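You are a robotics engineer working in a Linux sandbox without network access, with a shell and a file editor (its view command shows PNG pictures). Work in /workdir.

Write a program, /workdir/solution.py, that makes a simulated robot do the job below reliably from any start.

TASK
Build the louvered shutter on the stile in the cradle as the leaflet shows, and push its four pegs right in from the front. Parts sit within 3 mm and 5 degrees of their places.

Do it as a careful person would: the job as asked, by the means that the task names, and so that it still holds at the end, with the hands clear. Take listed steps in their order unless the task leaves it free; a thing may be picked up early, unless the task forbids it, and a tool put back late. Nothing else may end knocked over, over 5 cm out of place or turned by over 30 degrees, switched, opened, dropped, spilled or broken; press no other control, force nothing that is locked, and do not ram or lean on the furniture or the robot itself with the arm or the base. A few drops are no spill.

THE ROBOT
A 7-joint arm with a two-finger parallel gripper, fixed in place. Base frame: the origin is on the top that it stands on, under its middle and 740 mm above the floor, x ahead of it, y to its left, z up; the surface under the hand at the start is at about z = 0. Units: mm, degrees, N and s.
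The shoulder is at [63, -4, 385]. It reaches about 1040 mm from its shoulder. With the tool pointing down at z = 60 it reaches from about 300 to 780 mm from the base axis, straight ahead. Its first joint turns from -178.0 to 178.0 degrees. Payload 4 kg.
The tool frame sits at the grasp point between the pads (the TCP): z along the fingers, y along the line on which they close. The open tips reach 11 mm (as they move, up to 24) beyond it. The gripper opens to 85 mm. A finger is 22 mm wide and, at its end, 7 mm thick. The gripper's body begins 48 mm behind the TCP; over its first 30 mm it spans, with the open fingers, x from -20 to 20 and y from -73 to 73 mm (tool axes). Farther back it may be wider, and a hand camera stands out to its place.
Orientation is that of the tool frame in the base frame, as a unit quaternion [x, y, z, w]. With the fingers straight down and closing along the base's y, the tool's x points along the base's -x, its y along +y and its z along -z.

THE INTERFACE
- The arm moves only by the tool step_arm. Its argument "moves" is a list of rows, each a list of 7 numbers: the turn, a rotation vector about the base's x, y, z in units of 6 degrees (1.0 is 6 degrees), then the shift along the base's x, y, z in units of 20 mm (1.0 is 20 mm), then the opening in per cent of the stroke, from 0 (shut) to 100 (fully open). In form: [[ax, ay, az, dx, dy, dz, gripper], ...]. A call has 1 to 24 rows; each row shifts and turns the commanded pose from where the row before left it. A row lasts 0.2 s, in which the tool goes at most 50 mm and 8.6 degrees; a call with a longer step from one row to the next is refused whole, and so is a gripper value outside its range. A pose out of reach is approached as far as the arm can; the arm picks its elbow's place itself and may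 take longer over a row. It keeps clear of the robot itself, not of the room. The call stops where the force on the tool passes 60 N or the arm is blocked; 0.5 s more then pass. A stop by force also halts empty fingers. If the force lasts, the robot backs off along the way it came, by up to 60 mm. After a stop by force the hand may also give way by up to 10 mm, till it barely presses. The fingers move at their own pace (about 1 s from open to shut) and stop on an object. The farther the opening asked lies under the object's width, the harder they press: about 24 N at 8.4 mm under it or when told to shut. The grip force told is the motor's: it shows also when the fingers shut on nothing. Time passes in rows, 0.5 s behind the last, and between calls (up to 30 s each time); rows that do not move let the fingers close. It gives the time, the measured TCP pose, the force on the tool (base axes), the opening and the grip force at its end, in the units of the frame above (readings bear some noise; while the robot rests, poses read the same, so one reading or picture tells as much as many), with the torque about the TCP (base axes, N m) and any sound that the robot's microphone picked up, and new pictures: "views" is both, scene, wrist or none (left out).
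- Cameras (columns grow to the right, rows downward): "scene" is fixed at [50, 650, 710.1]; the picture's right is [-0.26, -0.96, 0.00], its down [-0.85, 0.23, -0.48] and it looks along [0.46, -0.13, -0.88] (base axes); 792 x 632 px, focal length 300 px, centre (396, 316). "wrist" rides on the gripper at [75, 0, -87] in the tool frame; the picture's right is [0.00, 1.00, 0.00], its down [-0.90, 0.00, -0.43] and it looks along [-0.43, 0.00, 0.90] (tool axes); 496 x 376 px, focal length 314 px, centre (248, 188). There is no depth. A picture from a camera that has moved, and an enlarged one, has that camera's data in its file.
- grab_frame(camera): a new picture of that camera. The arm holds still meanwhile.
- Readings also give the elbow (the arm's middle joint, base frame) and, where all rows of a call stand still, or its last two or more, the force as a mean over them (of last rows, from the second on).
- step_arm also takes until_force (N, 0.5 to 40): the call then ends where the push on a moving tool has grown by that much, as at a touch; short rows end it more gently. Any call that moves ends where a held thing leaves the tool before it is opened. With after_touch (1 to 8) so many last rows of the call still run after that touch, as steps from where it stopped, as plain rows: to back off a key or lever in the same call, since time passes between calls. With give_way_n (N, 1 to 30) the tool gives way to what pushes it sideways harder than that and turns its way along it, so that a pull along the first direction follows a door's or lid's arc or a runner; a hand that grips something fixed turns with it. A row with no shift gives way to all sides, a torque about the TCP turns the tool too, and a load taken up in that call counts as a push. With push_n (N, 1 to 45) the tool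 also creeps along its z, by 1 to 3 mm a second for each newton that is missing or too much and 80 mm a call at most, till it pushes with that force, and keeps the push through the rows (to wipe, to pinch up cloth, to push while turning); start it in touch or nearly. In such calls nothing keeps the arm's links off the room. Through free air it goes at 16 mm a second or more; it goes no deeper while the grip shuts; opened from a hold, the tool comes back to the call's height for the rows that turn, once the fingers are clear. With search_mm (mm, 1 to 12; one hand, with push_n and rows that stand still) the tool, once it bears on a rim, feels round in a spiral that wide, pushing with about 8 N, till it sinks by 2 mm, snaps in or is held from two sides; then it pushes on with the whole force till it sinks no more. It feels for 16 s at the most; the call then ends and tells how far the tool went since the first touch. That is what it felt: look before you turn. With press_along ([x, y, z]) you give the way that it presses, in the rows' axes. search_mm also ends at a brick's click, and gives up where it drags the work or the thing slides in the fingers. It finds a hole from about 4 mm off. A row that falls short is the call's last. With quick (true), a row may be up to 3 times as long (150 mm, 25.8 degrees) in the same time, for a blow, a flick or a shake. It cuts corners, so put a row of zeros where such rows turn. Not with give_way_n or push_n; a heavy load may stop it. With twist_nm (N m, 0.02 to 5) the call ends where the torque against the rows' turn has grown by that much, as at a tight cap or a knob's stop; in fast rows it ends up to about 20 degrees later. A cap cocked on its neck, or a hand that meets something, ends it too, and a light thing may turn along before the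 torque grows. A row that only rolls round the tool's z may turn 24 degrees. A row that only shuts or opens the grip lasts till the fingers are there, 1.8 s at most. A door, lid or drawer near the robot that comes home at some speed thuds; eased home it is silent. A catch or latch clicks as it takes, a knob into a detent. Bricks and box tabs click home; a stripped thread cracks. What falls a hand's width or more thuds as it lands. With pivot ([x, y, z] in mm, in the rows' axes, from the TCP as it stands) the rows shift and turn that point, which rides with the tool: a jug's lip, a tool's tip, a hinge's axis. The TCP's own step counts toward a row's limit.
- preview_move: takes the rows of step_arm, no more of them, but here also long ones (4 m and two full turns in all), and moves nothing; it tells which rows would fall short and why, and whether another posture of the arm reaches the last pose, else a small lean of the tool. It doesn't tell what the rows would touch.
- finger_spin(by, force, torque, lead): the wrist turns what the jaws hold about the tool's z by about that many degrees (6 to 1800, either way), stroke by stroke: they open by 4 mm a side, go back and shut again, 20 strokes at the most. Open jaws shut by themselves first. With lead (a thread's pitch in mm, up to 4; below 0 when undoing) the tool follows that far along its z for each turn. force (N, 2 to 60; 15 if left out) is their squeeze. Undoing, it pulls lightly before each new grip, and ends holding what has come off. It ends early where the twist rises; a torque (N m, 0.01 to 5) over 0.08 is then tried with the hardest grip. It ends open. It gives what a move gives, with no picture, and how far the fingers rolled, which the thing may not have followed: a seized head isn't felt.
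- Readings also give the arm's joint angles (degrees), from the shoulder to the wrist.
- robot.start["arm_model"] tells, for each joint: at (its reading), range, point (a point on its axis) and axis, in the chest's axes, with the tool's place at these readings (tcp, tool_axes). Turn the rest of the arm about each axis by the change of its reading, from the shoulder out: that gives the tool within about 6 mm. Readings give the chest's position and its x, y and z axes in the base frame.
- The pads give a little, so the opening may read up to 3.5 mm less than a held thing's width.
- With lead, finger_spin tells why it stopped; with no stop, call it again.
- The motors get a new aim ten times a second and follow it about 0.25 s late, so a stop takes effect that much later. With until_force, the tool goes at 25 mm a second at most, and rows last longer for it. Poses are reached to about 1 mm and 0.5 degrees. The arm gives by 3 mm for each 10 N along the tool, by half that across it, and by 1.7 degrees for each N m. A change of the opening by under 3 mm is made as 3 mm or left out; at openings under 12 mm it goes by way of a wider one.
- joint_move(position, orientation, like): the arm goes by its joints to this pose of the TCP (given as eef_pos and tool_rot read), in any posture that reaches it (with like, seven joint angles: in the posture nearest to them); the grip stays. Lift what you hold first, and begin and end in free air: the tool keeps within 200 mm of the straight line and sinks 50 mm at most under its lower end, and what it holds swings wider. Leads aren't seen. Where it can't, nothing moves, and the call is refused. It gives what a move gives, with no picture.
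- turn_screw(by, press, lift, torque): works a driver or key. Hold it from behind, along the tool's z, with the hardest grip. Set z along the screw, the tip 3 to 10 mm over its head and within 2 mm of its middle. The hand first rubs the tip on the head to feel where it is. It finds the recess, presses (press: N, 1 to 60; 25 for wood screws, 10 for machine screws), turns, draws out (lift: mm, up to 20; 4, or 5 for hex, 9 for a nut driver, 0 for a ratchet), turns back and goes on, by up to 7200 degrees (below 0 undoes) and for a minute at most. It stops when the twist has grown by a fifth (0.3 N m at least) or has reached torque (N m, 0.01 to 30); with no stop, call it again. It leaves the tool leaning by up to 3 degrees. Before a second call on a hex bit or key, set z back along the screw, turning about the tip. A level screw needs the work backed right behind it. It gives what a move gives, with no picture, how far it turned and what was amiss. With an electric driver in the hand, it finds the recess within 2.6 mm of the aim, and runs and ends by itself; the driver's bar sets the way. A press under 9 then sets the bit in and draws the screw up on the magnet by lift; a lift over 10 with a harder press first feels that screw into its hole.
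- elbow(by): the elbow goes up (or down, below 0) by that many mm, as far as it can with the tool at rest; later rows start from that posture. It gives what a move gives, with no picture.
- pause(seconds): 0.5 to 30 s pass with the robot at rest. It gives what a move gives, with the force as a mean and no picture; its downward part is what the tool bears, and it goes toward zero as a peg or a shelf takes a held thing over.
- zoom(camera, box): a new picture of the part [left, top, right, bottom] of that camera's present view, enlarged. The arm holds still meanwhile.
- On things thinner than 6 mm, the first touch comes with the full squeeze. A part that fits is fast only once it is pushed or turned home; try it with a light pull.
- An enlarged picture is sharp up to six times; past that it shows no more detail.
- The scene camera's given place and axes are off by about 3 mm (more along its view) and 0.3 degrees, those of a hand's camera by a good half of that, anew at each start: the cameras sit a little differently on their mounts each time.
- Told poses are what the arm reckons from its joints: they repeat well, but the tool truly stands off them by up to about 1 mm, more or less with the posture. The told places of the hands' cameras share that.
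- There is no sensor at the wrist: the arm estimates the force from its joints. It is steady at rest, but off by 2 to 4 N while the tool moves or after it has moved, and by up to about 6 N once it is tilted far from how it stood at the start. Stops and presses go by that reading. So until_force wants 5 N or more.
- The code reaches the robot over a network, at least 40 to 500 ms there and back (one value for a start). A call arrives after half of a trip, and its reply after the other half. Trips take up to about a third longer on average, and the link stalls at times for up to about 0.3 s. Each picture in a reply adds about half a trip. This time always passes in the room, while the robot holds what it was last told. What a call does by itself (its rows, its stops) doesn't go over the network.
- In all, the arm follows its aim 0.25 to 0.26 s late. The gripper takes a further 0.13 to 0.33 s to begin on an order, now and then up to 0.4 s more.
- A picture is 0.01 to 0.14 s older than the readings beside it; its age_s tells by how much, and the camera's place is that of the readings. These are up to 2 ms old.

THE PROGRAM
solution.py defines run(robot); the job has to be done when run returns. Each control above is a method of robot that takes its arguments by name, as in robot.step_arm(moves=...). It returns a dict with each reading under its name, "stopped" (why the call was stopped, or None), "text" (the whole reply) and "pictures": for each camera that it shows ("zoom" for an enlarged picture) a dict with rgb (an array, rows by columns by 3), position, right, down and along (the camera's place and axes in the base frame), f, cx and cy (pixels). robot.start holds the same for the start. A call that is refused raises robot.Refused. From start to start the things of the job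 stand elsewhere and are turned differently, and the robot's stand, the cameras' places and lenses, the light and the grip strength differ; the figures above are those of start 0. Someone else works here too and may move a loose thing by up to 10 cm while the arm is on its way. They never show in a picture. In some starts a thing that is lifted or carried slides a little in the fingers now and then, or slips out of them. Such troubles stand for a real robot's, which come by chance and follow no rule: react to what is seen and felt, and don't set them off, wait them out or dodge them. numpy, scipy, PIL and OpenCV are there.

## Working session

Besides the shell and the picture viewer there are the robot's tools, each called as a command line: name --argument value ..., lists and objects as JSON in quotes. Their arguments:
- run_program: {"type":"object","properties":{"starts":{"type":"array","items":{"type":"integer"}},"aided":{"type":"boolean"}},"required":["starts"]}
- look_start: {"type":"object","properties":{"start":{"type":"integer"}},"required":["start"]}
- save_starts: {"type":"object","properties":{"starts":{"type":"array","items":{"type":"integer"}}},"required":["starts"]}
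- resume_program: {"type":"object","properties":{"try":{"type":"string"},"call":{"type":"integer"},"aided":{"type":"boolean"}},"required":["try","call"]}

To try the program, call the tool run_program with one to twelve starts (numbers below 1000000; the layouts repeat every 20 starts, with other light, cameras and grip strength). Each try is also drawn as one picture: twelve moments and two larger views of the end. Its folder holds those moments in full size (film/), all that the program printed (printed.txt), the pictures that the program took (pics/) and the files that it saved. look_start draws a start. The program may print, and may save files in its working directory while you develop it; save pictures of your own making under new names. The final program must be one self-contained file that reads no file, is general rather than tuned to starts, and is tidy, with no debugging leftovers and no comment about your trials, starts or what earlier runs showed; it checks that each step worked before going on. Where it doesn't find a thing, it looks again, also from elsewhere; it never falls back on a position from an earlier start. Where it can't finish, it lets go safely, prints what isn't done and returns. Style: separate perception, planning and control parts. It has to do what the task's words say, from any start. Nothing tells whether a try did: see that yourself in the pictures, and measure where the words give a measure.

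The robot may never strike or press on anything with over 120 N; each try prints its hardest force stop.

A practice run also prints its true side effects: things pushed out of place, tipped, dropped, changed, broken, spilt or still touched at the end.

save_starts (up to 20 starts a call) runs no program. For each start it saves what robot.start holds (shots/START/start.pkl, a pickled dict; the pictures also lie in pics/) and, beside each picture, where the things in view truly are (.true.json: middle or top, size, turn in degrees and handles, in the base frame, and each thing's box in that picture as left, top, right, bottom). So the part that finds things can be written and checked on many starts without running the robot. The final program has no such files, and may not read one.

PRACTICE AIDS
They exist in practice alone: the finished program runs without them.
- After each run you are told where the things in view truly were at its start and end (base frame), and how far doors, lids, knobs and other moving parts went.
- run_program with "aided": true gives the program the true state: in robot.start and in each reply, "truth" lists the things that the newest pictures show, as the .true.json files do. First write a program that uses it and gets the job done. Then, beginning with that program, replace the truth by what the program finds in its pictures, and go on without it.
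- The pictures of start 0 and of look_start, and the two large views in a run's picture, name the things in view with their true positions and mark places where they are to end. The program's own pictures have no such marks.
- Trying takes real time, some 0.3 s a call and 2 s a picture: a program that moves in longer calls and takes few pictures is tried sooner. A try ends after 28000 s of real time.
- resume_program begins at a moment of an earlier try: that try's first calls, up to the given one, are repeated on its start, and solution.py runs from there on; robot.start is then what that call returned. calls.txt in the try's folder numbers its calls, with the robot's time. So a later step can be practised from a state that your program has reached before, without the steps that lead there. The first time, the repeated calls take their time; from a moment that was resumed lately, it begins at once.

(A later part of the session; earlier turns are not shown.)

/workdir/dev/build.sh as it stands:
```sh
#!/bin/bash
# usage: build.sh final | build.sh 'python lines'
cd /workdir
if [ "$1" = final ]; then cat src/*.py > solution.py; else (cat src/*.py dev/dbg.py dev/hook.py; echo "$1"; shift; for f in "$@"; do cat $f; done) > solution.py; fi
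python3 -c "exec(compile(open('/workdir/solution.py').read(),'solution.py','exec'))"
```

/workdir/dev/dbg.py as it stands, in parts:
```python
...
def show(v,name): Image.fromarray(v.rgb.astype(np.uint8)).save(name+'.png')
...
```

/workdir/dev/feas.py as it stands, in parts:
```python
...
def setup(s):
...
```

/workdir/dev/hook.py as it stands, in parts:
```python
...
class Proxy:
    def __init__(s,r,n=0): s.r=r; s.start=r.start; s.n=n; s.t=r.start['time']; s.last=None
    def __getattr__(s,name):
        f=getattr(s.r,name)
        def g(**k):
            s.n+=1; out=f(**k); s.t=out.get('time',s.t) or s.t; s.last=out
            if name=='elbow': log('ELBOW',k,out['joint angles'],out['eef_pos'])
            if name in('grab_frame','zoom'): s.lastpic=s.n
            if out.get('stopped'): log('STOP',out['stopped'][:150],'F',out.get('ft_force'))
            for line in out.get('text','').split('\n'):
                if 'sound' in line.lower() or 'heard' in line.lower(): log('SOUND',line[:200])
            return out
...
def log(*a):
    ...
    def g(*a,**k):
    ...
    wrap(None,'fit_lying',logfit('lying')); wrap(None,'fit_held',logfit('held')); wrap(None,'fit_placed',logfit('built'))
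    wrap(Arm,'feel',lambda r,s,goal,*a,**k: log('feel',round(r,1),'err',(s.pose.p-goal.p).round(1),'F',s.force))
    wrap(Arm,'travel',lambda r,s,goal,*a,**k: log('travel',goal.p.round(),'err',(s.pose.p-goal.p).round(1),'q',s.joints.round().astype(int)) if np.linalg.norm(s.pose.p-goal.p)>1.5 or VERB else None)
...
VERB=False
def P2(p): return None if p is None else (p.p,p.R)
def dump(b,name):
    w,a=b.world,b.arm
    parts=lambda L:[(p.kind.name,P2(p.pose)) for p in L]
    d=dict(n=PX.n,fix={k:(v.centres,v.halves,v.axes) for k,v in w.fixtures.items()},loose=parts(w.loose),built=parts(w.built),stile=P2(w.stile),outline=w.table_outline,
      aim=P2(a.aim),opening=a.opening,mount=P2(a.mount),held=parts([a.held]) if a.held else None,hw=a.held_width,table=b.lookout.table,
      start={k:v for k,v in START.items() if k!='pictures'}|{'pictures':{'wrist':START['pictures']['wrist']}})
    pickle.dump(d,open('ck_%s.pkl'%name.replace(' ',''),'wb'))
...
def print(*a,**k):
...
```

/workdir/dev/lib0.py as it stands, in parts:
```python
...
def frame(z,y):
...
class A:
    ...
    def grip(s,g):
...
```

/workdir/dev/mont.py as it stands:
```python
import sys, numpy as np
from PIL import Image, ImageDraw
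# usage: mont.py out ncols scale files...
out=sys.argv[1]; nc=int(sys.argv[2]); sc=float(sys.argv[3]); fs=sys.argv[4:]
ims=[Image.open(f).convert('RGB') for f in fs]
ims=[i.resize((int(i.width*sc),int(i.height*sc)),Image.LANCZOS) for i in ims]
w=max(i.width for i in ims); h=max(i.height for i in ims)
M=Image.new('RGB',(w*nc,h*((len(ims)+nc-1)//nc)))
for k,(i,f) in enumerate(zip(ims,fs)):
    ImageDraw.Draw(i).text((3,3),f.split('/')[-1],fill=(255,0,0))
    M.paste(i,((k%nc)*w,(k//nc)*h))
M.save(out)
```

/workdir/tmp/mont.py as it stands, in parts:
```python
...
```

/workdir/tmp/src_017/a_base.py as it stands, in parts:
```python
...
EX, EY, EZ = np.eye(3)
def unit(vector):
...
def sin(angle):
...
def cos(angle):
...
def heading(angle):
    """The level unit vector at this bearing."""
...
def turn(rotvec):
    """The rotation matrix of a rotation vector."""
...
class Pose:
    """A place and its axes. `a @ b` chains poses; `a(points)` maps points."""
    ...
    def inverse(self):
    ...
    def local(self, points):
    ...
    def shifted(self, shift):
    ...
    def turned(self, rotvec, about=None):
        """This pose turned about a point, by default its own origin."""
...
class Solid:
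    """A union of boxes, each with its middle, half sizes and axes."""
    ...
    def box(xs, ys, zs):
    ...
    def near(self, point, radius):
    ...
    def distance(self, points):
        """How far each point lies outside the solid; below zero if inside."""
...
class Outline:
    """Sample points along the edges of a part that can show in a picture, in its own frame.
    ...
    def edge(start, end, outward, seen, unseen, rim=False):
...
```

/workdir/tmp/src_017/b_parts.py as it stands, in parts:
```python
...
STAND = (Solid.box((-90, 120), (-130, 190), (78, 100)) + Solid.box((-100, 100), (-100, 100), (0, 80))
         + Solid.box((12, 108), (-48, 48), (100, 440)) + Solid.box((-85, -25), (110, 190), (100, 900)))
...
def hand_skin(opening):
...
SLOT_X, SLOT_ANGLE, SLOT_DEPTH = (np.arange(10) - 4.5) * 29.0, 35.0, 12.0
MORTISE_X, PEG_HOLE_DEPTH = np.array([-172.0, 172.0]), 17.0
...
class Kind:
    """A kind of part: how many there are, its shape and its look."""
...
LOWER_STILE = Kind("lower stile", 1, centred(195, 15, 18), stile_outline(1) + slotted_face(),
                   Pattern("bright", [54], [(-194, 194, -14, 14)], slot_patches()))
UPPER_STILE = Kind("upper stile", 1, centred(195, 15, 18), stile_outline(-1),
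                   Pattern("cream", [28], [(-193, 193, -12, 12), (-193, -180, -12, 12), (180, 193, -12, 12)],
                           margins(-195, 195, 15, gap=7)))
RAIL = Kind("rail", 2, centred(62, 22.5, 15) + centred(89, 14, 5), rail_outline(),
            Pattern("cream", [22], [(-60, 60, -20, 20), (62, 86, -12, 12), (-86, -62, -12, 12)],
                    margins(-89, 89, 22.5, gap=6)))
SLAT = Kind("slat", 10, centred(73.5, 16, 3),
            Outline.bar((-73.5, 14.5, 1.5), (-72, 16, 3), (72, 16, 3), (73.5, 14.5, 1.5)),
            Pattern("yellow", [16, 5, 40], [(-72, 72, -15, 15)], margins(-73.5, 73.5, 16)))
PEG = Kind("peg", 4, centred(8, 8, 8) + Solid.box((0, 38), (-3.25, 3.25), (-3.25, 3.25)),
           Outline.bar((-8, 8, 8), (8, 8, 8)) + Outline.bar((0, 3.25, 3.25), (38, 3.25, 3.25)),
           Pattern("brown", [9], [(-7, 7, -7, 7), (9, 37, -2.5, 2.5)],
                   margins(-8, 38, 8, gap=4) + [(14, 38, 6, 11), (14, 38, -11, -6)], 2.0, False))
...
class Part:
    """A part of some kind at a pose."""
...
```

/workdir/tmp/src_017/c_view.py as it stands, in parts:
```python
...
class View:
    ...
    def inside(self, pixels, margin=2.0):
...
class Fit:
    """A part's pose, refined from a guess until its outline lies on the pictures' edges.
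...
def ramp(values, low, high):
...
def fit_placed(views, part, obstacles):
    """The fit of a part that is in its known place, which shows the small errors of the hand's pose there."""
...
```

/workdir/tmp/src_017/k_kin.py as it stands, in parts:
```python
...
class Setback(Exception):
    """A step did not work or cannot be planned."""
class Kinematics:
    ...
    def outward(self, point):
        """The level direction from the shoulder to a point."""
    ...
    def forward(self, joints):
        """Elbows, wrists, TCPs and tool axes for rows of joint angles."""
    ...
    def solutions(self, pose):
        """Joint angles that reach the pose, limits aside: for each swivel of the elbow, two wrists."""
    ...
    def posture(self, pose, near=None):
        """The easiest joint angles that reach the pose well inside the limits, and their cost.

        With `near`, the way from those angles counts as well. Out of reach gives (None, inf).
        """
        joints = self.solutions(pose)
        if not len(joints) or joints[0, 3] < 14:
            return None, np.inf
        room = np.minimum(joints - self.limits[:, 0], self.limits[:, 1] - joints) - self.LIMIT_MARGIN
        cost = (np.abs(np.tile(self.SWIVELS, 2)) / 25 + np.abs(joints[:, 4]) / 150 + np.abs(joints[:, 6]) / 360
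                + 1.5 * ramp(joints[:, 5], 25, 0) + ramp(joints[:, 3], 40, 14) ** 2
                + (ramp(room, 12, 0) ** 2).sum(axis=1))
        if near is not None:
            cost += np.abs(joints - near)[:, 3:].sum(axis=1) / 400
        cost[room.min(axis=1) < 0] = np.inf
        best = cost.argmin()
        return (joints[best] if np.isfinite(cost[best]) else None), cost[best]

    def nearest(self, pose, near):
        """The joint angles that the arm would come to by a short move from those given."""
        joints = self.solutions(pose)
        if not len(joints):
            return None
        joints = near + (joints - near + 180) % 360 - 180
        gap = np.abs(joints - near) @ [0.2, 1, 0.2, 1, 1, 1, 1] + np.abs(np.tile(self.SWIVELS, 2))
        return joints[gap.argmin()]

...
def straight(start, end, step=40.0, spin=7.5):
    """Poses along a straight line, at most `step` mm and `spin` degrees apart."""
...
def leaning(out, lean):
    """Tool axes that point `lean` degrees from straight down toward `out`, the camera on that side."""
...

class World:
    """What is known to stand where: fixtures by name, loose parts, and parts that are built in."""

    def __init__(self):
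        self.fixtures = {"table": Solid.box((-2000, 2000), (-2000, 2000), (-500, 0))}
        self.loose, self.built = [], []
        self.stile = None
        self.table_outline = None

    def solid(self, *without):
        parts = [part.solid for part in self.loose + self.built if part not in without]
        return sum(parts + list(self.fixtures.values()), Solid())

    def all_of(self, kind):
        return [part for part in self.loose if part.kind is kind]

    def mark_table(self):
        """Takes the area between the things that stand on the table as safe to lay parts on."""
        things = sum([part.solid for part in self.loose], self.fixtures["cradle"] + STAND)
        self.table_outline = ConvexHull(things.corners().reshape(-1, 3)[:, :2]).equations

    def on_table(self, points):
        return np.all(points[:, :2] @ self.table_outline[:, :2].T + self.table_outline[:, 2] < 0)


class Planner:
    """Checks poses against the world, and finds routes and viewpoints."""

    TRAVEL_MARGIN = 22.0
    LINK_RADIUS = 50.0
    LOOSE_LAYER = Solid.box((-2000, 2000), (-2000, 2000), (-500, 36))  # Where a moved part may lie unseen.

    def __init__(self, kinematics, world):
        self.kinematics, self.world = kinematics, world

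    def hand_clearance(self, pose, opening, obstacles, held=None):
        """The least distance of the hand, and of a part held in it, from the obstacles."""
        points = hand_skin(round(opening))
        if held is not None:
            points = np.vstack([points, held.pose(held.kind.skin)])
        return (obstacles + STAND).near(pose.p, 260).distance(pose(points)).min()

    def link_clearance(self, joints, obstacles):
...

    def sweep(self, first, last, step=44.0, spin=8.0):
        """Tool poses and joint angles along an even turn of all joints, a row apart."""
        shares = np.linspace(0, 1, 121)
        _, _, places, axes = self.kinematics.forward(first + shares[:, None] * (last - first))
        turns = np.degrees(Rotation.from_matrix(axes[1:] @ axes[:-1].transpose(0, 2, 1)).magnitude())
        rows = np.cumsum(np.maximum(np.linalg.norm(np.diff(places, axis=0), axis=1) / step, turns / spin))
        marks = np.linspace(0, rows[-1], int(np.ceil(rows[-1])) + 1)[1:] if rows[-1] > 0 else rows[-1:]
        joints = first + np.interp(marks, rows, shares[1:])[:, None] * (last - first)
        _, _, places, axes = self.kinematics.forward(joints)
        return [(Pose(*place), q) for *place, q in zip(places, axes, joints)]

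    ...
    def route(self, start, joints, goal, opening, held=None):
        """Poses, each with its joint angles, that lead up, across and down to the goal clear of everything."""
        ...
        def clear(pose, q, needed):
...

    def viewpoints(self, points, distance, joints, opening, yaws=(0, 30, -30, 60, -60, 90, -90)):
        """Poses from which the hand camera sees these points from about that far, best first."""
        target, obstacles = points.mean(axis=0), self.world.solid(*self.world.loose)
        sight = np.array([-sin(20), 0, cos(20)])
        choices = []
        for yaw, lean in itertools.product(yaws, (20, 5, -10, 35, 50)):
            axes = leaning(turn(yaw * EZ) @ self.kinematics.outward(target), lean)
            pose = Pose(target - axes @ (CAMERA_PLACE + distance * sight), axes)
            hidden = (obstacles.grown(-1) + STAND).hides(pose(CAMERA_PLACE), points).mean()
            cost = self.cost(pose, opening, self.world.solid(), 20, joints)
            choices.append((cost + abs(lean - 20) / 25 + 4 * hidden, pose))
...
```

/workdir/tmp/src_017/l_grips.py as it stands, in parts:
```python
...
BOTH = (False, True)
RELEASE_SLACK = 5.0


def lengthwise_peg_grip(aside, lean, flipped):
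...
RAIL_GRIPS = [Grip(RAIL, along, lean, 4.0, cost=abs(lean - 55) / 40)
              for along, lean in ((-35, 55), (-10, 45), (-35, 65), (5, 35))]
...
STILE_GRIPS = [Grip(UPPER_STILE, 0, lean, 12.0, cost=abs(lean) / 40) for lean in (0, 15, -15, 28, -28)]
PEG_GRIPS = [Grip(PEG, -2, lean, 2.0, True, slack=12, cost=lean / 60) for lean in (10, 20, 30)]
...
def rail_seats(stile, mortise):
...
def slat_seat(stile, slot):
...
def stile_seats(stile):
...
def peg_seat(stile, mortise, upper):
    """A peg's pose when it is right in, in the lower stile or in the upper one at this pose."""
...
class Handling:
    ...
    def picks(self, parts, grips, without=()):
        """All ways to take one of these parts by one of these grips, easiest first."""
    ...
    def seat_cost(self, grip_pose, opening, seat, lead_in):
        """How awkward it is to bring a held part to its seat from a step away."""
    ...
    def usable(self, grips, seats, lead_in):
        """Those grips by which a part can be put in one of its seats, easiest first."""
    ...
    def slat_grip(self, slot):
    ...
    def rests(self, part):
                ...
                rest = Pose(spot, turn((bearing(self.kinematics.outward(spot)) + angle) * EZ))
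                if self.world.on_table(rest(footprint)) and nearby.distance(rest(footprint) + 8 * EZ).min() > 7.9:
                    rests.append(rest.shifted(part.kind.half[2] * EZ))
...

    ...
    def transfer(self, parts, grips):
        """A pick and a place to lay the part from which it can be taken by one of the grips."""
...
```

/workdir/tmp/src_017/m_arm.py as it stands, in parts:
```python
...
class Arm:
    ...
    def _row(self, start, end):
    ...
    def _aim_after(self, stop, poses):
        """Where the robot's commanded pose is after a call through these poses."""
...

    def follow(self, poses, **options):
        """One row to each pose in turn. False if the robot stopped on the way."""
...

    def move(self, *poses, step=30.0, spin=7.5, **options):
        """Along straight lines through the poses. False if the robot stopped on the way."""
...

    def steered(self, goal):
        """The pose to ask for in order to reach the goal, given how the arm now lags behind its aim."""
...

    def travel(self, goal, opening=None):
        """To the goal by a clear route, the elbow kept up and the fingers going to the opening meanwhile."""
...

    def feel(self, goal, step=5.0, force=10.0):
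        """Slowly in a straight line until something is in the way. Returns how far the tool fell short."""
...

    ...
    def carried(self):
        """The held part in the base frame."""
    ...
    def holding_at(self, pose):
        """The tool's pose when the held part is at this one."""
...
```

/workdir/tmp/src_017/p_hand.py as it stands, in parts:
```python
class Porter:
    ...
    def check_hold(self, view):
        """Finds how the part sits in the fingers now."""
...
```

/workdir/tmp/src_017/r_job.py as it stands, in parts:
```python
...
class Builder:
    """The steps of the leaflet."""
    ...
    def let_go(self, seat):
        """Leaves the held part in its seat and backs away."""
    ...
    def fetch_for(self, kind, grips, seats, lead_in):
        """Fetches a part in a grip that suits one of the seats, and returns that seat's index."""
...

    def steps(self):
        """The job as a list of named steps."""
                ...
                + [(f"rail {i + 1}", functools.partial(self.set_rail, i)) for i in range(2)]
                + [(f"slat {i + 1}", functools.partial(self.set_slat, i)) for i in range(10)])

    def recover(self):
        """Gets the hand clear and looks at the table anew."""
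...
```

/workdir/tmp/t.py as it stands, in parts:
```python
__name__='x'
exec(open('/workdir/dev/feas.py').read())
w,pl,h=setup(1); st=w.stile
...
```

View /workdir/tmp/m.png

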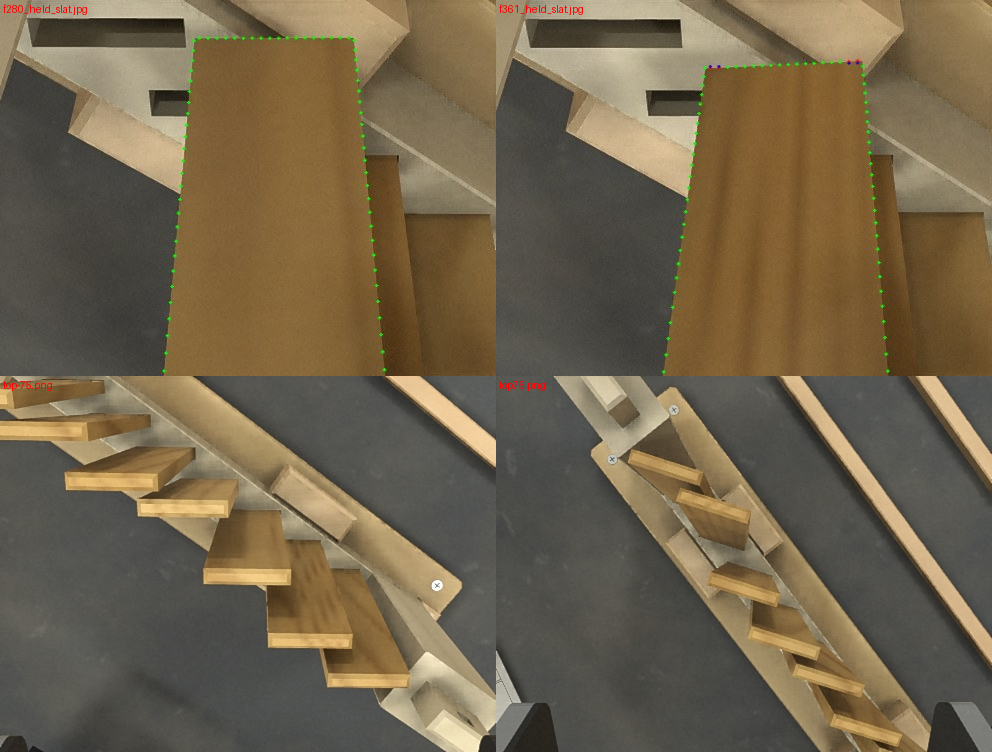

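```bash
cd /workdir && python3 - <<'EOF'
def sub(path, old, new):
    s=open(path).read()
    assert s.count(old)==1,(path,old,s.count(old))
    open(path,'w').write(s.replace(old,new))

s=open('src/k_kin.py').read()
a=s.index('    def sweep(self'); b=s.index('    def viewpoints(')
s=s[:a]+s[b:]
s=s.replace('''    """Checks poses against the world, and finds routes and viewpoints."""

    TRAVEL_MARGIN = 22.0
    LINK_RADIUS = 50.0
    LOOSE_LAYER = Solid.box((-2000, 2000), (-2000, 2000), (-500, 36))  # Where a moved part may lie unseen.
''','''    """Checks poses against the world, and finds viewpoints."""

    LINK_RADIUS = 50.0
''')
s=s.replace('''        points = hand_skin(round(opening))
        if held is not None:
            points = np.vstack([points, held.pose(held.kind.skin)])
        return (obstacles + STAND).near(pose.p, 260).distance(pose(points)).min()
''','''        return (obstacles + STAND).near(pose.p, 260).distance(pose(laden_skin(opening, held))).min()
''')
s=s.replace('''class World:''','''def laden_skin(opening, held):
    """Points on the hand and on the part that it holds, if any, in the tool frame."""
    points = hand_skin(round(opening))
    return points if held is None else np.vstack([points, held.pose(held.kind.skin)])


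class World:''')
s=s.replace('''    def on_table(self, points):
        return np.all(points[:, :2] @ self.table_outline[:, :2].T + self.table_outline[:, 2] < 0)
''','''    def overhang(self, points):
        """How far each point lies outside that area; below zero if inside."""
        return (points[:, :2] @ self.table_outline[:, :2].T + self.table_outline[:, 2]).max(axis=1)
''')
s=s.replace('''        joints = self.solutions(pose)
        if not len(joints):
            return None
        joints = near + (joints - near + 180) % 360 - 180
        gap = np.abs(joints - near) @ [0.2, 1, 0.2, 1, 1, 1, 1] + np.abs(np.tile(self.SWIVELS, 2))
        return joints[gap.argmin()]
''','''        joints = self.solutions(pose)
        if not len(joints):
            return None
        gap = np.abs(joints - near) @ [0.2, 1, 0.2, 1, 1, 1, 1] + np.abs(np.tile(self.SWIVELS, 2))
        gap[np.minimum(joints - self.limits[:, 0], self.limits[:, 1] - joints).min(axis=1) < 2] = np.inf
        return joints[gap.argmin()] if np.isfinite(gap.min()) else None

    def sweep(self, first, last):
        """Tool poses and joint angles along an even turn of all joints, about 40 mm or 8 degrees apart."""
        travel = np.abs(last - first) @ [2.0, 2.0, 1.0, 1.5, 0.8, 0.8, 0.8]
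        joints = np.linspace(first, last, 2 + int(max(np.abs(last - first).max() / 8, travel / 14)))[1:]
        _, _, places, axes = self.forward(joints)
        return [(Pose(*place), q) for *place, q in zip(places, axes, joints)]
''')
s=s.replace('"""The joint angles that the arm would come to by a short move from those given."""','"""The joint angles for the pose that are nearest to those given, or None."""')
s+='''class Trip:
    """The way of the hand to a goal: straight up, across by its joints, and straight down.

    A held part is kept low, over the table and away from the shutter, in case it slips.
    """

    MARGIN = 22.0
    LOOSE_LAYER = Solid.box((-2000, 2000), (-2000, 2000), (-500, 36))  # Where a moved part may lie unseen.
    LEVELS = (0, 64, 85, 115, 150, 195, 245, 300, 360, 430)
    LANE_ENDS, LANE_Y = 290.0, -135.0

    def __init__(self, planner, start, joints, goal, opening, held):
        self.planner, self.kinematics, self.world = planner, planner.kinematics, planner.world
        self.opening, self.held, self.skin = opening, held, laden_skin(opening, held)
        self.start, self.first = start, joints
        self.goal, self.last = goal, self.kinematics.posture(goal, joints)[0]
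        if self.last is None:
            raise Setback("a pose is out of reach")
        self.obstacles = self.world.solid() + self.LOOSE_LAYER
        self.rooms = [planner.hand_clearance(pose, opening, self.obstacles, held) - 2 for pose in (start, goal)]

    def stations(self):
        """Poses with their joint angles, from the top of the rise to the top of the descent."""
        routes = [next(filter(None, (self._route(lane, level) for level in self.LEVELS)), None)
                  for lane in self._lanes()]
        if not any(routes):
            raise Setback("no clear route")
        return min(filter(None, routes), key=lambda route: route[0])[1]

    def _lanes(self):
        """Lists of places for the held part to pass: none, and some in front of the cradle."""
        if self.held is None:
            return [[]]
        stile = self.world.stile
        xs = [np.clip(stile.local(pose(self.held.pose.p))[0], -self.LANE_ENDS, self.LANE_ENDS)
              for pose in (self.start, self.goal)]
        entry, way_out = (stile([x, self.LANE_Y, 0]) for x in xs)
        return [[], [entry], [way_out], [entry, way_out]]

    def _raised(self, pose, joints, level):
        """The pose lifted until all is above a level, and drawn in or out as the arm needs, with its joints."""
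        lift = level - pose(self.skin)[:, 2].min()
        if lift < 1:
            return pose, joints
        for shift in (0, -40, 40, -80, 80, -130):
            raised = pose.shifted(lift * EZ + shift * self.kinematics.outward(pose.p))
            if self.kinematics.posture(raised)[0] is not None:
                return raised, self.kinematics.nearest(raised, joints)
        return None, None

    def _between(self, up, over, lane):
        """Stations between two others, near enough to each other for the hand to keep to its line."""
        change = over[1] - up[1]
        count = (np.abs(change) / [70, 60, 90, 70, 90, 80, 400 if self.held is None else 110]).max()
        if self.held is None:
            shares = np.linspace(0, 1, int(count) + 2)[1:-1]
            _, _, places, axes = self.kinematics.forward(up[1] + np.append(shares, 0)[:, None] * change)
            return [(Pose(*place), up[1] + share * change) for *place, share in zip(places, axes, shares)]
        corners = np.array([up[0](self.held.pose.p), *lane, over[0](self.held.pose.p)]) * [1, 1, 0]
        marks = np.append(0, np.cumsum(np.linalg.norm(np.diff(corners, axis=0), axis=1) + 1))
        count, marks = max(count, marks[-1] / 330), marks / marks[-1]
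        shares = np.concatenate([np.linspace(*pair, int(count * (pair[1] - pair[0])) + 2)[1:]
                                 for pair in zip(marks, marks[1:])])[:-1]
        stations = []
        for share in shares:
            _, _, (place,), (axes,) = self.kinematics.forward(up[1] + share * change)
            pose = Pose(place, axes)
            spot = np.array([np.interp(share, marks, values) for values in corners.T])
            level = np.interp(share, (0, 1), [end(self.skin)[:, 2].min() for end, _ in (up, over)])
            pose = pose.shifted((spot - pose(self.held.pose.p)) * [1, 1, 0] + (level - pose(self.skin)[:, 2].min()) * EZ)
            stations.append((pose, self.kinematics.nearest(pose, up[1] + share * change)))
        return stations

    def _clear(self, pose, joints, needed):
        return (self.planner.link_clearance(joints, self.obstacles) >= min(needed, 10)
                and self.planner.hand_clearance(pose, self.opening, self.obstacles, self.held) >= needed)

    def _margin(self, pose):
        return min(self.MARGIN, *(room + 0.15 * np.linalg.norm(pose.p - end.p)
                                  for end, room in zip((self.start, self.goal), self.rooms)))

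    def _route(self, lane, level):
        """The risk and the stations of the route by a lane at a level, or None if it isn't clear."""
        up, over = self._raised(self.start, self.first, level), self._raised(self.goal, self.last, level)
        if up[1] is None or over[1] is None:
            return None
        stations = [up, *self._between(up, over, lane), over]
        if any(joints is None for _, joints in stations):
            return None
        across = [step for (_, first), (_, last) in zip(stations, stations[1:])
                  for step in self.kinematics.sweep(first, last)][:-1]
        rise, descent = straight(self.start, up[0]), straight(self.goal, over[0])
        if (all(self._clear(pose, joints, self._margin(pose)) for pose, joints in across[::-1])
                and all(self._clear(pose, joints, min(6, room))
                        for leg, (_, joints), room in zip((rise, descent), (up, over), self.rooms) for pose in leg)):
            return self._risk(rise + [pose for pose, _ in across] + descent) + 3 * len(stations), stations
        return None

    def _risk(self, poses):
        """How badly the held part might land, summed over the poses."""
        if self.held is None:
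            return 0.0
        middles = np.array([pose(self.held.pose.p) for pose in poses])
        x, y, _ = self.world.stile.local(middles).T
        over_shutter = ramp(np.abs(x), 290, 215) * ramp(y, -120, -50)
        return np.sum(middles[:, 2] / 150 + 2 * over_shutter + 8 * ramp(self.world.overhang(middles), -25, 50))


'''
open('src/k_kin.py','w').write(s)
sub('src/l_grips.py','if self.world.on_table(rest(footprint)) and nearby.distance(rest(footprint) + 8 * EZ).min() > 7.9:','if (self.world.overhang(rest(footprint)).max() < 0\n                        and nearby.distance(rest(footprint) + 8 * EZ).min() > 7.9):')

s=open('src/m_arm.py').read()
a=s.index('    def follow(self'); b=s.index('    def move(self')
s=s[:a]+'''    def _note(self, reading, poses):
        """Takes in the reply to a move through the poses. False if the robot stopped on the way."""
        self.reading = reading
        self.aim = self._aim_after(reading["stopped"], poses)
        if self.held is not None and (self.width < self.held_width - 6 or "left the tool" in (reading["stopped"] or "")):
            name, self.held = self.held.kind.name, None
            raise Setback(f"the {name} slipped out of the fingers")
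        return not reading["stopped"]

    def follow(self, poses, **options):
        """One row to each pose in turn. False if the robot stopped on the way."""
        for first in range(0, len(poses), 24):
            batch = [self.aim, *poses[first:first + 24]]
            rows = [self._row(*pair) for pair in zip(batch, batch[1:])]
            if not self._note(self.robot.step_arm(moves=rows, **options), batch):
                return False
        return True

'''+s[b:]
a=s.index('    def travel(self'); b=s.index('    def feel(self')
s=s[:a]+'''    def _swing(self, pose, joints):
        """By an even turn of all joints to a pose. False if the robot stopped on the way."""
        try:
            reading = self.robot.joint_move(position=pose.p.tolist(), like=joints.tolist(),
                                            orientation=Rotation.from_matrix(pose.R).as_quat().tolist())
        except self.robot.Refused:
            return self.move(*(step for step, _ in self.planner.kinematics.sweep(self.joints, joints)[:-1]), pose)
        return self._note(reading, [self.aim, pose])

    def travel(self, goal, opening=None):
        """To the goal by a clear route, the fingers going to the opening meanwhile."""
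        start, regrip = self.aim, opening is not None and abs(opening - self.opening) > 1
        gap = max(self.width, opening) if regrip else self.width
        (top, _), *stations = Trip(self.planner, start, self.joints, goal, gap, self.held).stations()
        self.opening = opening if regrip else self.opening
        arrived = (top is start or self.move(top, step=45)) and all(self._swing(*station) for station in stations)
        if arrived and (self.aim is not goal or (regrip and top is start)):
            arrived = self.move(goal, step=45)
        if not arrived or np.linalg.norm(self.pose.p - goal.p) > 5:
            raise Setback("the arm fell short of its goal")

'''+s[b:]
open('src/m_arm.py','w').write(s)

sub('src/r_job.py','''    def steps(self):''','''    def sight_rails(self, seat):
        """Takes the held upper stile past both rails; returns its seat as the hand camera sees it."""
        arm, stile, shifts = self.arm, self.world.stile, []
        for rail in self.world.built[1:3]:
            tool = arm.holding_at(seat.shifted(42 * EZ - 50 * stile.y))
            camera = tool @ arm.camera
            seen = camera.p + camera.z * (seat.p[2] - camera.p[2]) / camera.z[2]
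            tool = tool.shifted(((rail.pose.p - seen) @ stile.x) * stile.x)
            arm.move(tool, step=45) if shifts else arm.travel(tool)
            view = arm.view()
            self.porter.check_hold(view)
            fit = fit_placed([view], rail, self.world.solid(rail) + arm.carried.solid)
            shifts.append((fit.pose.p - rail.pose.p) * [1, 1, 0] * (fit.support > 0.4))
        twist = np.degrees((shifts[1] - shifts[0]) @ stile.y / np.ptp(MORTISE_X))
        return seat.shifted(np.mean(shifts, axis=0)).turned(twist * EZ)

    def comb(self, seat, side):
        """Nudges the slats that lean to one side upright, with the flank of the held upper stile."""
        arm, stile = self.arm, self.world.stile
        away = side * stile.R @ heading(SLOT_ANGLE + 90)
        touch = arm.holding_at(seat.shifted(4.5 * EZ + side * COMB_OFFSET * stile.y))
        beside = touch.shifted(13 * away)
        arm.move(arm.aim.shifted((beside.p[2] + 36 - arm.aim.p[2]) * EZ), beside.shifted(36 * EZ), beside)
        arm.move(arm.steered(touch), step=1.2)
        arm.move(beside, beside.shifted(36 * EZ), step=12)

    def lower_stile(self, seat):
        """Lowers the held upper stile toward its seat, and returns how far above it it stops."""
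        arm = self.arm
        arm.move(*(arm.holding_at(seat.shifted(height * EZ)) for height in (38, 32)), step=12)
        arm.move(arm.steered(arm.holding_at(seat.shifted(30 * EZ))))
        arm.feel(arm.steered(arm.holding_at(seat.shifted(-0.5 * EZ))), step=3)
        return arm.carried.pose.p[2] - seat.p[2]

    def set_upper_stile(self):
        arm, stile = self.arm, self.world.stile
        seats = stile_seats(stile)
        seat = self.sight_rails(seats[self.fetch_for(UPPER_STILE, STILE_GRIPS, seats, 45 * EZ)])
        for side in (1, -1):
            self.comb(seat, side)
        if self.lower_stile(seat) > 3:
            raise Setback("the upper stile does not go on")
        self.let_go(seats[0])

    def steps(self):''')
sub('src/r_job.py','''for i in range(10)])
''','''for i in range(10)]
                + [("upper stile", self.set_upper_stile)])
''')
sub('src/l_grips.py','RELEASE_SLACK = 5.0\n','RELEASE_SLACK = 5.0\nCOMB_OFFSET = UPPER_STILE.half[1] + SLAT.half[1] * sin(SLOT_ANGLE) + SLAT.half[2] * cos(SLOT_ANGLE)\n')
sub('dev/hook.py',"hw=a.held_width,","hw=a.held_width,grip=a.grip and (P2(a.grip.pose),P2(a.grip.closed),a.grip.width,a.grip.opening),")
sub('dev/hook.py',"'F',s.force))","'F',s.force,'T',s.reading['wrist_torque']))")
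sub('dev/hook.py',"            s.n+=1; out=f(**k);","            s.n+=1\n            try: out=f(**k)\n            except s.r.Refused as e: log('REFUSED',name,str(e)[:200]); raise\n            if name=='joint_move' and (VERB or np.abs(np.array(out['joint angles'])-k['like']).max()>12): log('jm',np.round(k['like']),np.round(out['joint angles']))\n            pass;")
sub('dev/hook.py',"s.last=None\n","s.last=None; s.Refused=r.Refused\n")
EOF
cat > dev/trips.py <<'EOF'
__name__='x'; exec(open('/workdir/dev/feas.py').read())
import matplotlib; matplotlib.use('Agg'); import matplotlib.pyplot as plt
def sim(s,ax):
    w,pl,h=setup(s); st=w.stile; K=pl.kinematics
    S=dict(pose=Pose([400,100,400],leaning(EX,10)),T=0); S['q']=K.posture(S['pose'])[0]
    def go(goal,op,held,tag):
        t0=time.time()
        try: R=Trip(pl,S['pose'],S['q'],goal,op,held).stations()
        except Setback as e: print(s,tag,'FAIL',e); S['pose'],S['q']=goal,K.posture(goal,S['q'])[0]; return
        T=sum(np.abs(b[1]-a[1]).max()/20+1 for a,b in zip(R,R[1:])); S['T']+=T
        if held is not None:
            P=np.array([S['pose'](held.pose.p)]+[R[0][0](held.pose.p)]+[p(held.pose.p) for a,b in zip(R,R[1:]) for p,_ in K.sweep(a[1],b[1])]+[goal(held.pose.p)])
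            L=st.local(P); ax.scatter(L[:,0],L[:,1],c=P[:,2],s=6,vmin=50,vmax=300,cmap='jet')
            if w.overhang(P).max()>15 or T>16 or time.time()-t0>3: print(s,tag,'n',len(R),'T %.0f'%T,'zmax %.0f'%P[:,2].max(),'over %.0f'%w.overhang(P).max(),'cpu %.1f'%(time.time()-t0))
        S['pose'],S['q']=goal,K.nearest(goal,R[-1][1])
    def take(p,tag):
        go(p.hover,p.grip.opening,None,tag+' to'); w.loose.remove(p.part); return Part(p.part.kind,p.grip.closed.inverse())
    def do(kind,G,seats,off,tag):
        if not G: print(s,tag,'no grip'); return
        P=h.picks(w.all_of(kind),G) if kind is not SLAT else []
        if not P or P[0].cost>4:
            try: first,rest=h.transfer(w.all_of(kind),G)
            except Setback as e: print(s,tag,e); return
            held=take(first,tag); go(rest.shifted(max(35.0, 55.0 - rest.p[2] + kind.half[2])*EZ)@first.grip.closed,kind.width,held,tag+' lay')
            first.part.pose=rest; w.loose.append(first.part); P=h.picks([first.part],G)
        held=take(P[0],tag); g=P[0].grip
        seat=min(seats,key=lambda x:h.seat_cost(g.pose,g.opening,x,off))
        go(seat.shifted(off)@g.pose,kind.width,held,tag+' seat'); w.built.append(Part(kind,seat))
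        S['pose']=(seat@g.pose); S['pose']=S['pose'].shifted(-45*S['pose'].z); S['q']=K.nearest(S['pose'],S['q'])
    for p in w.loose+[Part(LOWER_STILE,st)]:
        c=st.local(p.pose(np.array([[-1,-1,0],[1,-1,0],[1,1,0],[-1,1,0],[-1,-1,0]])*p.kind.half)); ax.plot(c[:,0],c[:,1],'k',lw=.5)
    ax.plot(*st.local(K.shoulder)[:2],'ro'); ax.set_aspect('equal'); ax.set_title(str(s))
    for m in (0,1): do(RAIL,h.usable(RAIL_GRIPS,rail_seats(st,m),40*EZ),rail_seats(st,m),37*EZ-22*st.y,'rail%d'%m)
    for i in range(10): do(SLAT,[h.slat_grip(i)],[slat_seat(st,i)],22*EZ-22*st.y,'slat%d'%i)
    do(UPPER_STILE,h.usable(STILE_GRIPS,stile_seats(st),45*EZ),stile_seats(st),42*EZ-50*st.y,'stile')
    for up in (0,1):
        for m in (0,1):
            seat=peg_seat(stile_seats(st)[0] if up else st,m,up).shifted(-st.y*10)
            do(PEG,h.usable(PEG_GRIPS,[seat],-35*st.y),[seat],-35*st.y,'peg%d%d'%(up,m))
    print(s,'total swing time %.0f'%S['T'])
L=list(map(int,sys.argv[1:])); fig,A=plt.subplots((len(L)+1)//2,2,figsize=(13,3.6*((len(L)+1)//2)),squeeze=False)
for s,ax in zip(L,A.ravel()): sim(s,ax)
plt.tight_layout(); plt.savefig('/workdir/tmp/trips%d.png'%L[0],dpi=80)
EOF
python3 -c "import matplotlib" && (python3 dev/trips.py 0 1 & python3 dev/trips.py 2 3; wait)
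```

```text
Traceback (most recent call last):
  File "<string>", line 1, in <module>
    import matplotlib
ModuleNotFoundError: No module named 'matplotlib'
```

```bash
cd /workdir && python3 - <<'EOF'
s=open('dev/trips.py').read()
s=s.replace("import matplotlib; matplotlib.use('Agg'); import matplotlib.pyplot as plt\n","""class Ax:
    def __init__(s): s.im=np.full((400,800,3),255,np.uint8)
    def px(s,x,y): return (int(400+x*0.6),int(180-y*0.6))
    def scatter(s,x,y,c,**k):
        for a,b,z in zip(x,y,c): cv2.circle(s.im,s.px(a,b),2,tuple(int(v) for v in cv2.applyColorMap(np.uint8([[np.clip(z-50,0,255)]]),cv2.COLORMAP_JET)[0,0]),-1)
    def plot(s,x,y,*a,**k):
        P=[s.px(a,b) for a,b in zip(np.atleast_1d(x),np.atleast_1d(y))]
        cv2.polylines(s.im,[np.array(P)],False,(0,0,0),1) if len(P)>1 else cv2.circle(s.im,P[0],8,(0,0,255),2)
    def set_aspect(s,a): pass
    def set_title(s,t): cv2.putText(s.im,t,(10,20),0,0.7,(0,0,0))
""")
a=s.index('L=list(map')
s=s[:a]+"""L=list(map(int,sys.argv[1:])); A=[Ax() for _ in L]
for s,ax in zip(L,A): sim(s,ax)
cv2.imwrite('/workdir/tmp/trips%d.png'%L[0],np.vstack([a.im for a in A]))
"""
open('dev/trips.py','w').write(s)
EOF
time (python3 dev/trips.py 0 1 & python3 dev/trips.py 2 3; wait); python3 dev/mont.py tmp/m.png 2 1 tmp/trips0.png tmp/trips2.png
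```

```text
Traceback (most recent call last):
  File "/workdir/dev/trips.py", line 51, in <module>
    for s,ax in zip(L,A): sim(s,ax)
                          ~~~^^^^^^
  File "/workdir/dev/trips.py", line 42, in sim
    for m in (0,1): do(RAIL,h.usable(RAIL_GRIPS,rail_seats(st,m),40*EZ),rail_seats(st,m),37*EZ-22*st.y,'rail%d'%m)
                    ~~^^^^^^^^^^^^^^^^^^^^^^^^^^^^^^^^^^^^^^^^^^^^^^^^^^^^^^^^^^^^^^^^^^^^^^^^^^^^^^^^^^^^^^^^^^^^
  File "/workdir/dev/trips.py", line 37, in do
    go(seat.shifted(off)@g.pose,kind.width,held,tag+' seat'); w.built.append(Part(kind,seat))
    ~~^^^^^^^^^^^^^^^^^^^^^^^^^^^^^^^^^^^^^^^^^^^^^^^^^^^^^^
  File "/workdir/dev/trips.py", line 22, in go
    L=st.local(P); ax.scatter(L[:,0],L[:,1],c=P[:,2],s=6,vmin=50,vmax=300,cmap='jet')
                   ~~~~~~~~~~^^^^^^^^^^^^^^^^^^^^^^^^^^^^^^^^^^^^^^^^^^^^^^^^^^^^^^^^
TypeError: Ax.scatter() got multiple values for argument 's'
Traceback (most recent call last):
  File "/workdir/dev/trips.py", line 51, in <module>
    for s,ax in zip(L,A): sim(s,ax)
                          ~~~^^^^^^
  File "/workdir/dev/trips.py", line 42, in sim
    for m in (0,1): do(RAIL,h.usable(RAIL_GRIPS,rail_seats(st,m),40*EZ),rail_seats(st,m),37*EZ-22*st.y,'rail%d'%m)
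                    ~~^^^^^^^^^^^^^^^^^^^^^^^^^^^^^^^^^^^^^^^^^^^^^^^^^^^^^^^^^^^^^^^^^^^^^^^^^^^^^^^^^^^^^^^^^^^^
  File "/workdir/dev/trips.py", line 37, in do
    go(seat.shifted(off)@g.pose,kind.width,held,tag+' seat'); w.built.append(Part(kind,seat))
    ~~^^^^^^^^^^^^^^^^^^^^^^^^^^^^^^^^^^^^^^^^^^^^^^^^^^^^^^
  File "/workdir/dev/trips.py", line 22, in go
    L=st.local(P); ax.scatter(L[:,0],L[:,1],c=P[:,2],s=6,vmin=50,vmax=300,cmap='jet')
                   ~~~~~~~~~~^^^^^^^^^^^^^^^^^^^^^^^^^^^^^^^^^^^^^^^^^^^^^^^^^^^^^^^^
TypeError: Ax.scatter() got multiple values for argument 's'

real	0m1.768s
user	0m2.896s
sys	0m0.283s
Traceback (most recent call last):
  File "/workdir/dev/mont.py", line 5, in <module>
    ims=[Image.open(f).convert('RGB') for f in fs]
         ~~~~~~~~~~^^^
FileNotFoundError: [Errno 2] No such file or directory: 'tmp/trips0.png'
```

View /workdir/tmp/m.png

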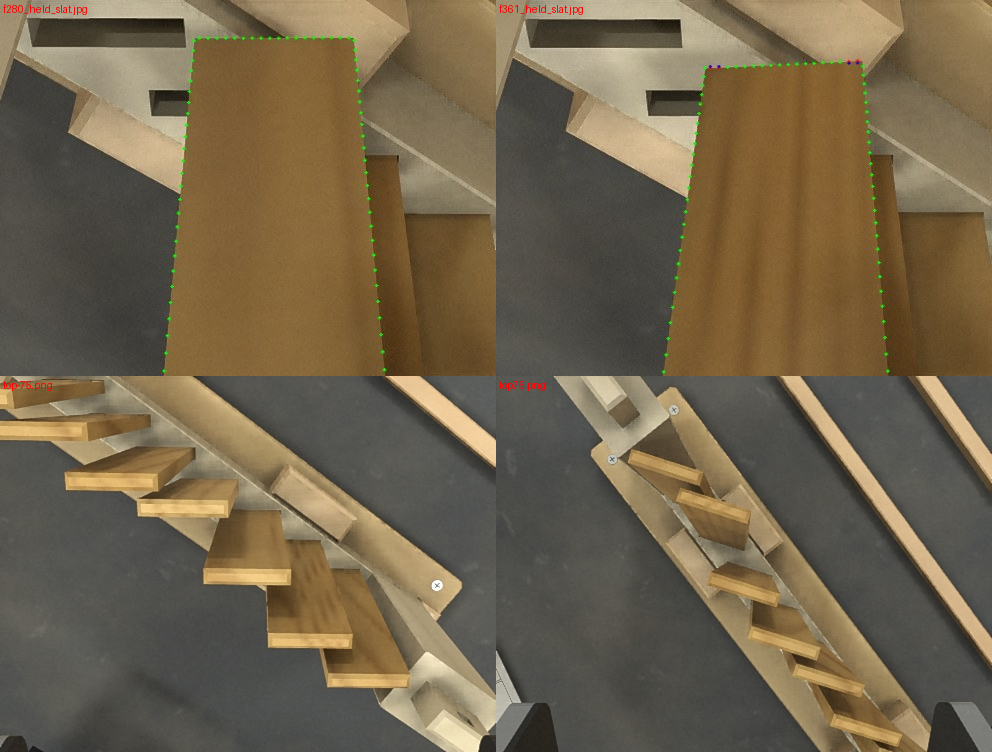

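```bash
cd /workdir && sed -i 's/c=P\[:,2\],s=6,vmin=50,vmax=300,cmap=.jet.)/c=P[:,2])/' dev/trips.py && export OMP_NUM_THREADS=1 OPENBLAS_NUM_THREADS=1 && time (python3 dev/trips.py 0 1 & python3 dev/trips.py 2 3; wait); python3 dev/mont.py tmp/m.png 2 1 tmp/trips0.png tmp/trips2.png
```

```text
2 total swing time 395
3 total swing time 414
0 total swing time 423
1 stile seat FAIL no clear route
1 total swing time 399
real	1m59.476s
user	3m39.484s
sys	0m1.107s
```

View /workdir/tmp/m.png

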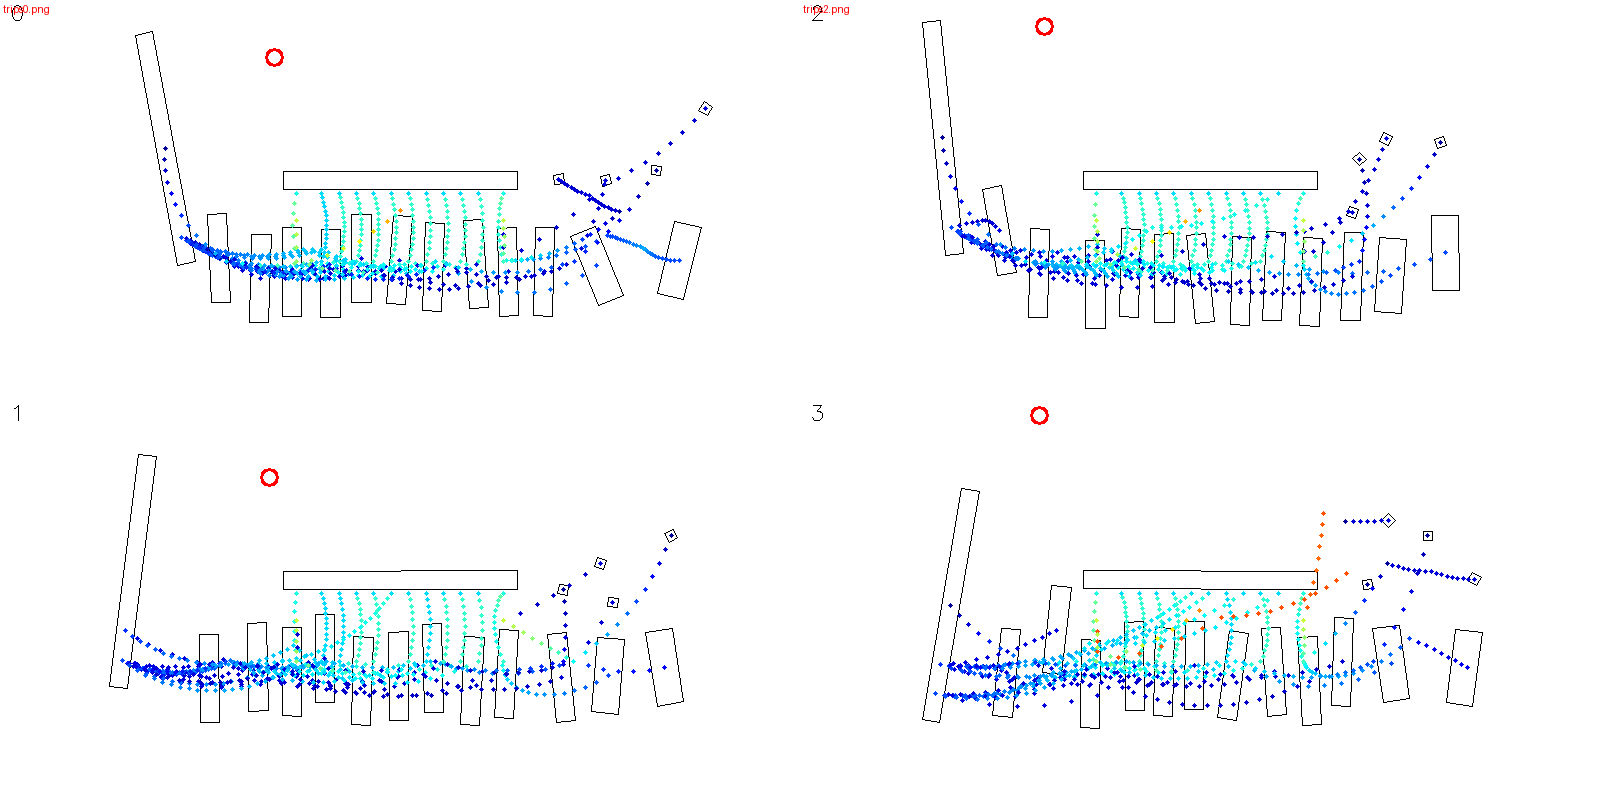

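```bash
cd /workdir && python3 - <<'EOF'
import pickle
for s in (0,2):
    print(s,pickle.load(open(f'/workdir/runs/017_start{s}/ck_end.pkl','rb'))['n'])
EOF
cat > dev/lean.py <<'EOF'
def top_outline():
    o=Outline()
    for sy in (-1,1):
        o+=Outline.edge(np.array([-72.,16*sy,-3]),np.array([-72.,16*sy,3]),unit([-1,sy,0]),-EX,EX)
        o+=Outline.edge(np.array([-72.,-16,3*sy]),np.array([-72.,16,3*sy]),unit([-1,0,sy]),-EX,EX)
    return o
SLAT_TOP=Kind('slat',10,Solid.box((-71,-60),(-15,15),(-2,2)),top_outline(),None)
def leans(views,stile,obstacles=Solid()):
    out=[]
    for i in range(10):
        seat=slat_seat(stile,i); best=None
        for n in (-8,-5,-2.5,0,2.5,5,8):
            f=Fit(views,SLAT_TOP,seat.shifted(n*seat.z),(0,3,2,0.5,0,0),(2.5,1.0,0.6),obstacles,lighter=True)
            if best is None or f.count>best.count: best=f
        d=seat.local(best.pose.p); out.append((d[2],d[1],best.support,best.count))
    return np.array(out)
def peek(b,seat,tag):
    arm,stile=b.arm,b.world.stile; V=[]; back=arm.aim
    for u in (-70,70):
        tool=arm.holding_at(seat.shifted(70*EZ+(52 if stile.local(arm.aim.p)[1]>0 else -52)*stile.y)); cam=tool@arm.camera
        seen=cam.p+cam.z*(189-cam.p[2])/cam.z[2]
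        arm.move(tool.shifted((u-stile.local(seen)[0])*stile.x),step=45); V.append(arm.view()); show(V[-1],'peek_%s_%d'%(tag,u))
    L=leans(V,stile,arm.carried.solid*1 if False else Solid()); log('LEAN',tag,'n',L[:,0].round(1),'w',L[:,1].round(1),'cnt',L[:,3].astype(int))
    arm.move(back,step=45)
EOF
cat > tmp/t_comb.py <<'EOF'
_comb=Builder.comb; CN=[0]
def comb(s,seat,side):
    if not CN[0]: peek(s,seat,'0')
    _comb(s,seat,side); CN[0]+=1; peek(s,seat,str(CN[0]))
Builder.comb=comb
Builder.attempt=lambda s,name,step: (step(),True)[1]
EOF
dev/build.sh "VERB=True; RESUME=('/workdir/runs/017_start0/ck_end.pkl','upper stile')" dev/lean.py tmp/t_comb.py
```

```text
0 317
2 401
```

resume_program --try "017_start0" --call 317

```text
start 0: the program ran to its end; ended at 762 s after 42 calls; force stops 0; side effects: shutter stile1 is still touched; picture: runs/019_start0/film.png
truly, at the start (base frame, mm): upper shutter stile middle [213.0, -181.0, 18.0], turned -170.0 degrees; tenoned shutter rail middle [408.0, 538.0, 15.0], turned 112.0 degrees; tenoned shutter rail middle [399.0, 676.0, 15.0], turned 77.0 degrees; louver slat middle [396.0, -91.0, 15.0], turned 93.0 degrees; louver slat middle [429.0, -23.0, 15.0], turned 88.0 degrees; louver slat middle [418.0, 30.0, 15.0], turned 90.0 degrees; louver slat middle [420.0, 95.0, 15.0], turned 90.0 degrees; louver slat middle [396.0, 146.0, 15.0], turned 90.0 degrees; louver slat middle [399.0, 209.0, 15.0], turned 86.0 degrees; louver slat middle [410.0, 265.0, 15.0], turned 88.0 degrees; louver slat middle [405.0, 337.0, 15.0], turned 93.0 degrees; louver slat middle [418.0, 390.0, 15.0], turned 92.0 degrees; louver slat middle [418.0, 450.0, 15.0], turned 89.0 degrees; square walnut peg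 middle [277.0, 477.0, 8.0], turned -82.0 degrees; square walnut peg middle [253.0, 550.0, 8.0], turned 103.0 degrees; square walnut peg middle [236.0, 638.0, 8.0], turned 85.0 degrees
truly, at the end (base frame, mm): upper shutter stile middle [265.0, 211.0, 205.0], turned -90.0 degrees; tenoned shutter rail middle [265.0, 38.0, 116.0], turned 90.0 degrees; tenoned shutter rail middle [264.0, 382.0, 116.0], turned -90.0 degrees; louver slat middle [265.0, 311.0, 116.0], turned -55.0 degrees; louver slat middle [265.0, 224.0, 116.0], turned -55.0 degrees; louver slat middle [264.0, 253.0, 116.0], turned -55.0 degrees; louver slat middle [265.0, 195.0, 116.0], turned -55.0 degrees; louver slat middle [265.0, 283.0, 116.0], turned -55.0 degrees; louver slat middle [263.0, 165.0, 116.0], turned -55.0 degrees; louver slat middle [265.0, 137.0, 116.0], turned 125.0 degrees; louver slat middle [265.0, 108.0, 116.0], turned 125.0 degrees; louver slat middle [265.0, 79.0, 116.0], turned -55.0 degrees; square walnut peg middle [277.0, 477.0, 8.0], turned -82.0 degrees; square walnut peg middle [253.0, 550.0, 8.0], turned 103.0 degrees; square walnut peg middle [236.0, 638.0, 8.0], turned 85.0 degrees; square walnut peg middle [135.0, 726.0, 8.0], turned 58.0 degrees
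Traceback (most recent call last):
  File "solution.py", line 1743, in run
    if not builder.attempt(name,step): print('FAILED at',name); break
           ~~~~~~~~~~~~~~~^^^^^^^^^^^
  File "solution.py", line 1779, in <lambda>
    Builder.attempt=lambda s,name,step: (step(),True)[1]
                                         ~~~~^^
  File "solution.py", line 1612, in set_upper_stile
    raise Setback("the upper stile does not go on")
<run_path>.Setback: the upper stile does not go on

calls 359 time 761.5
```

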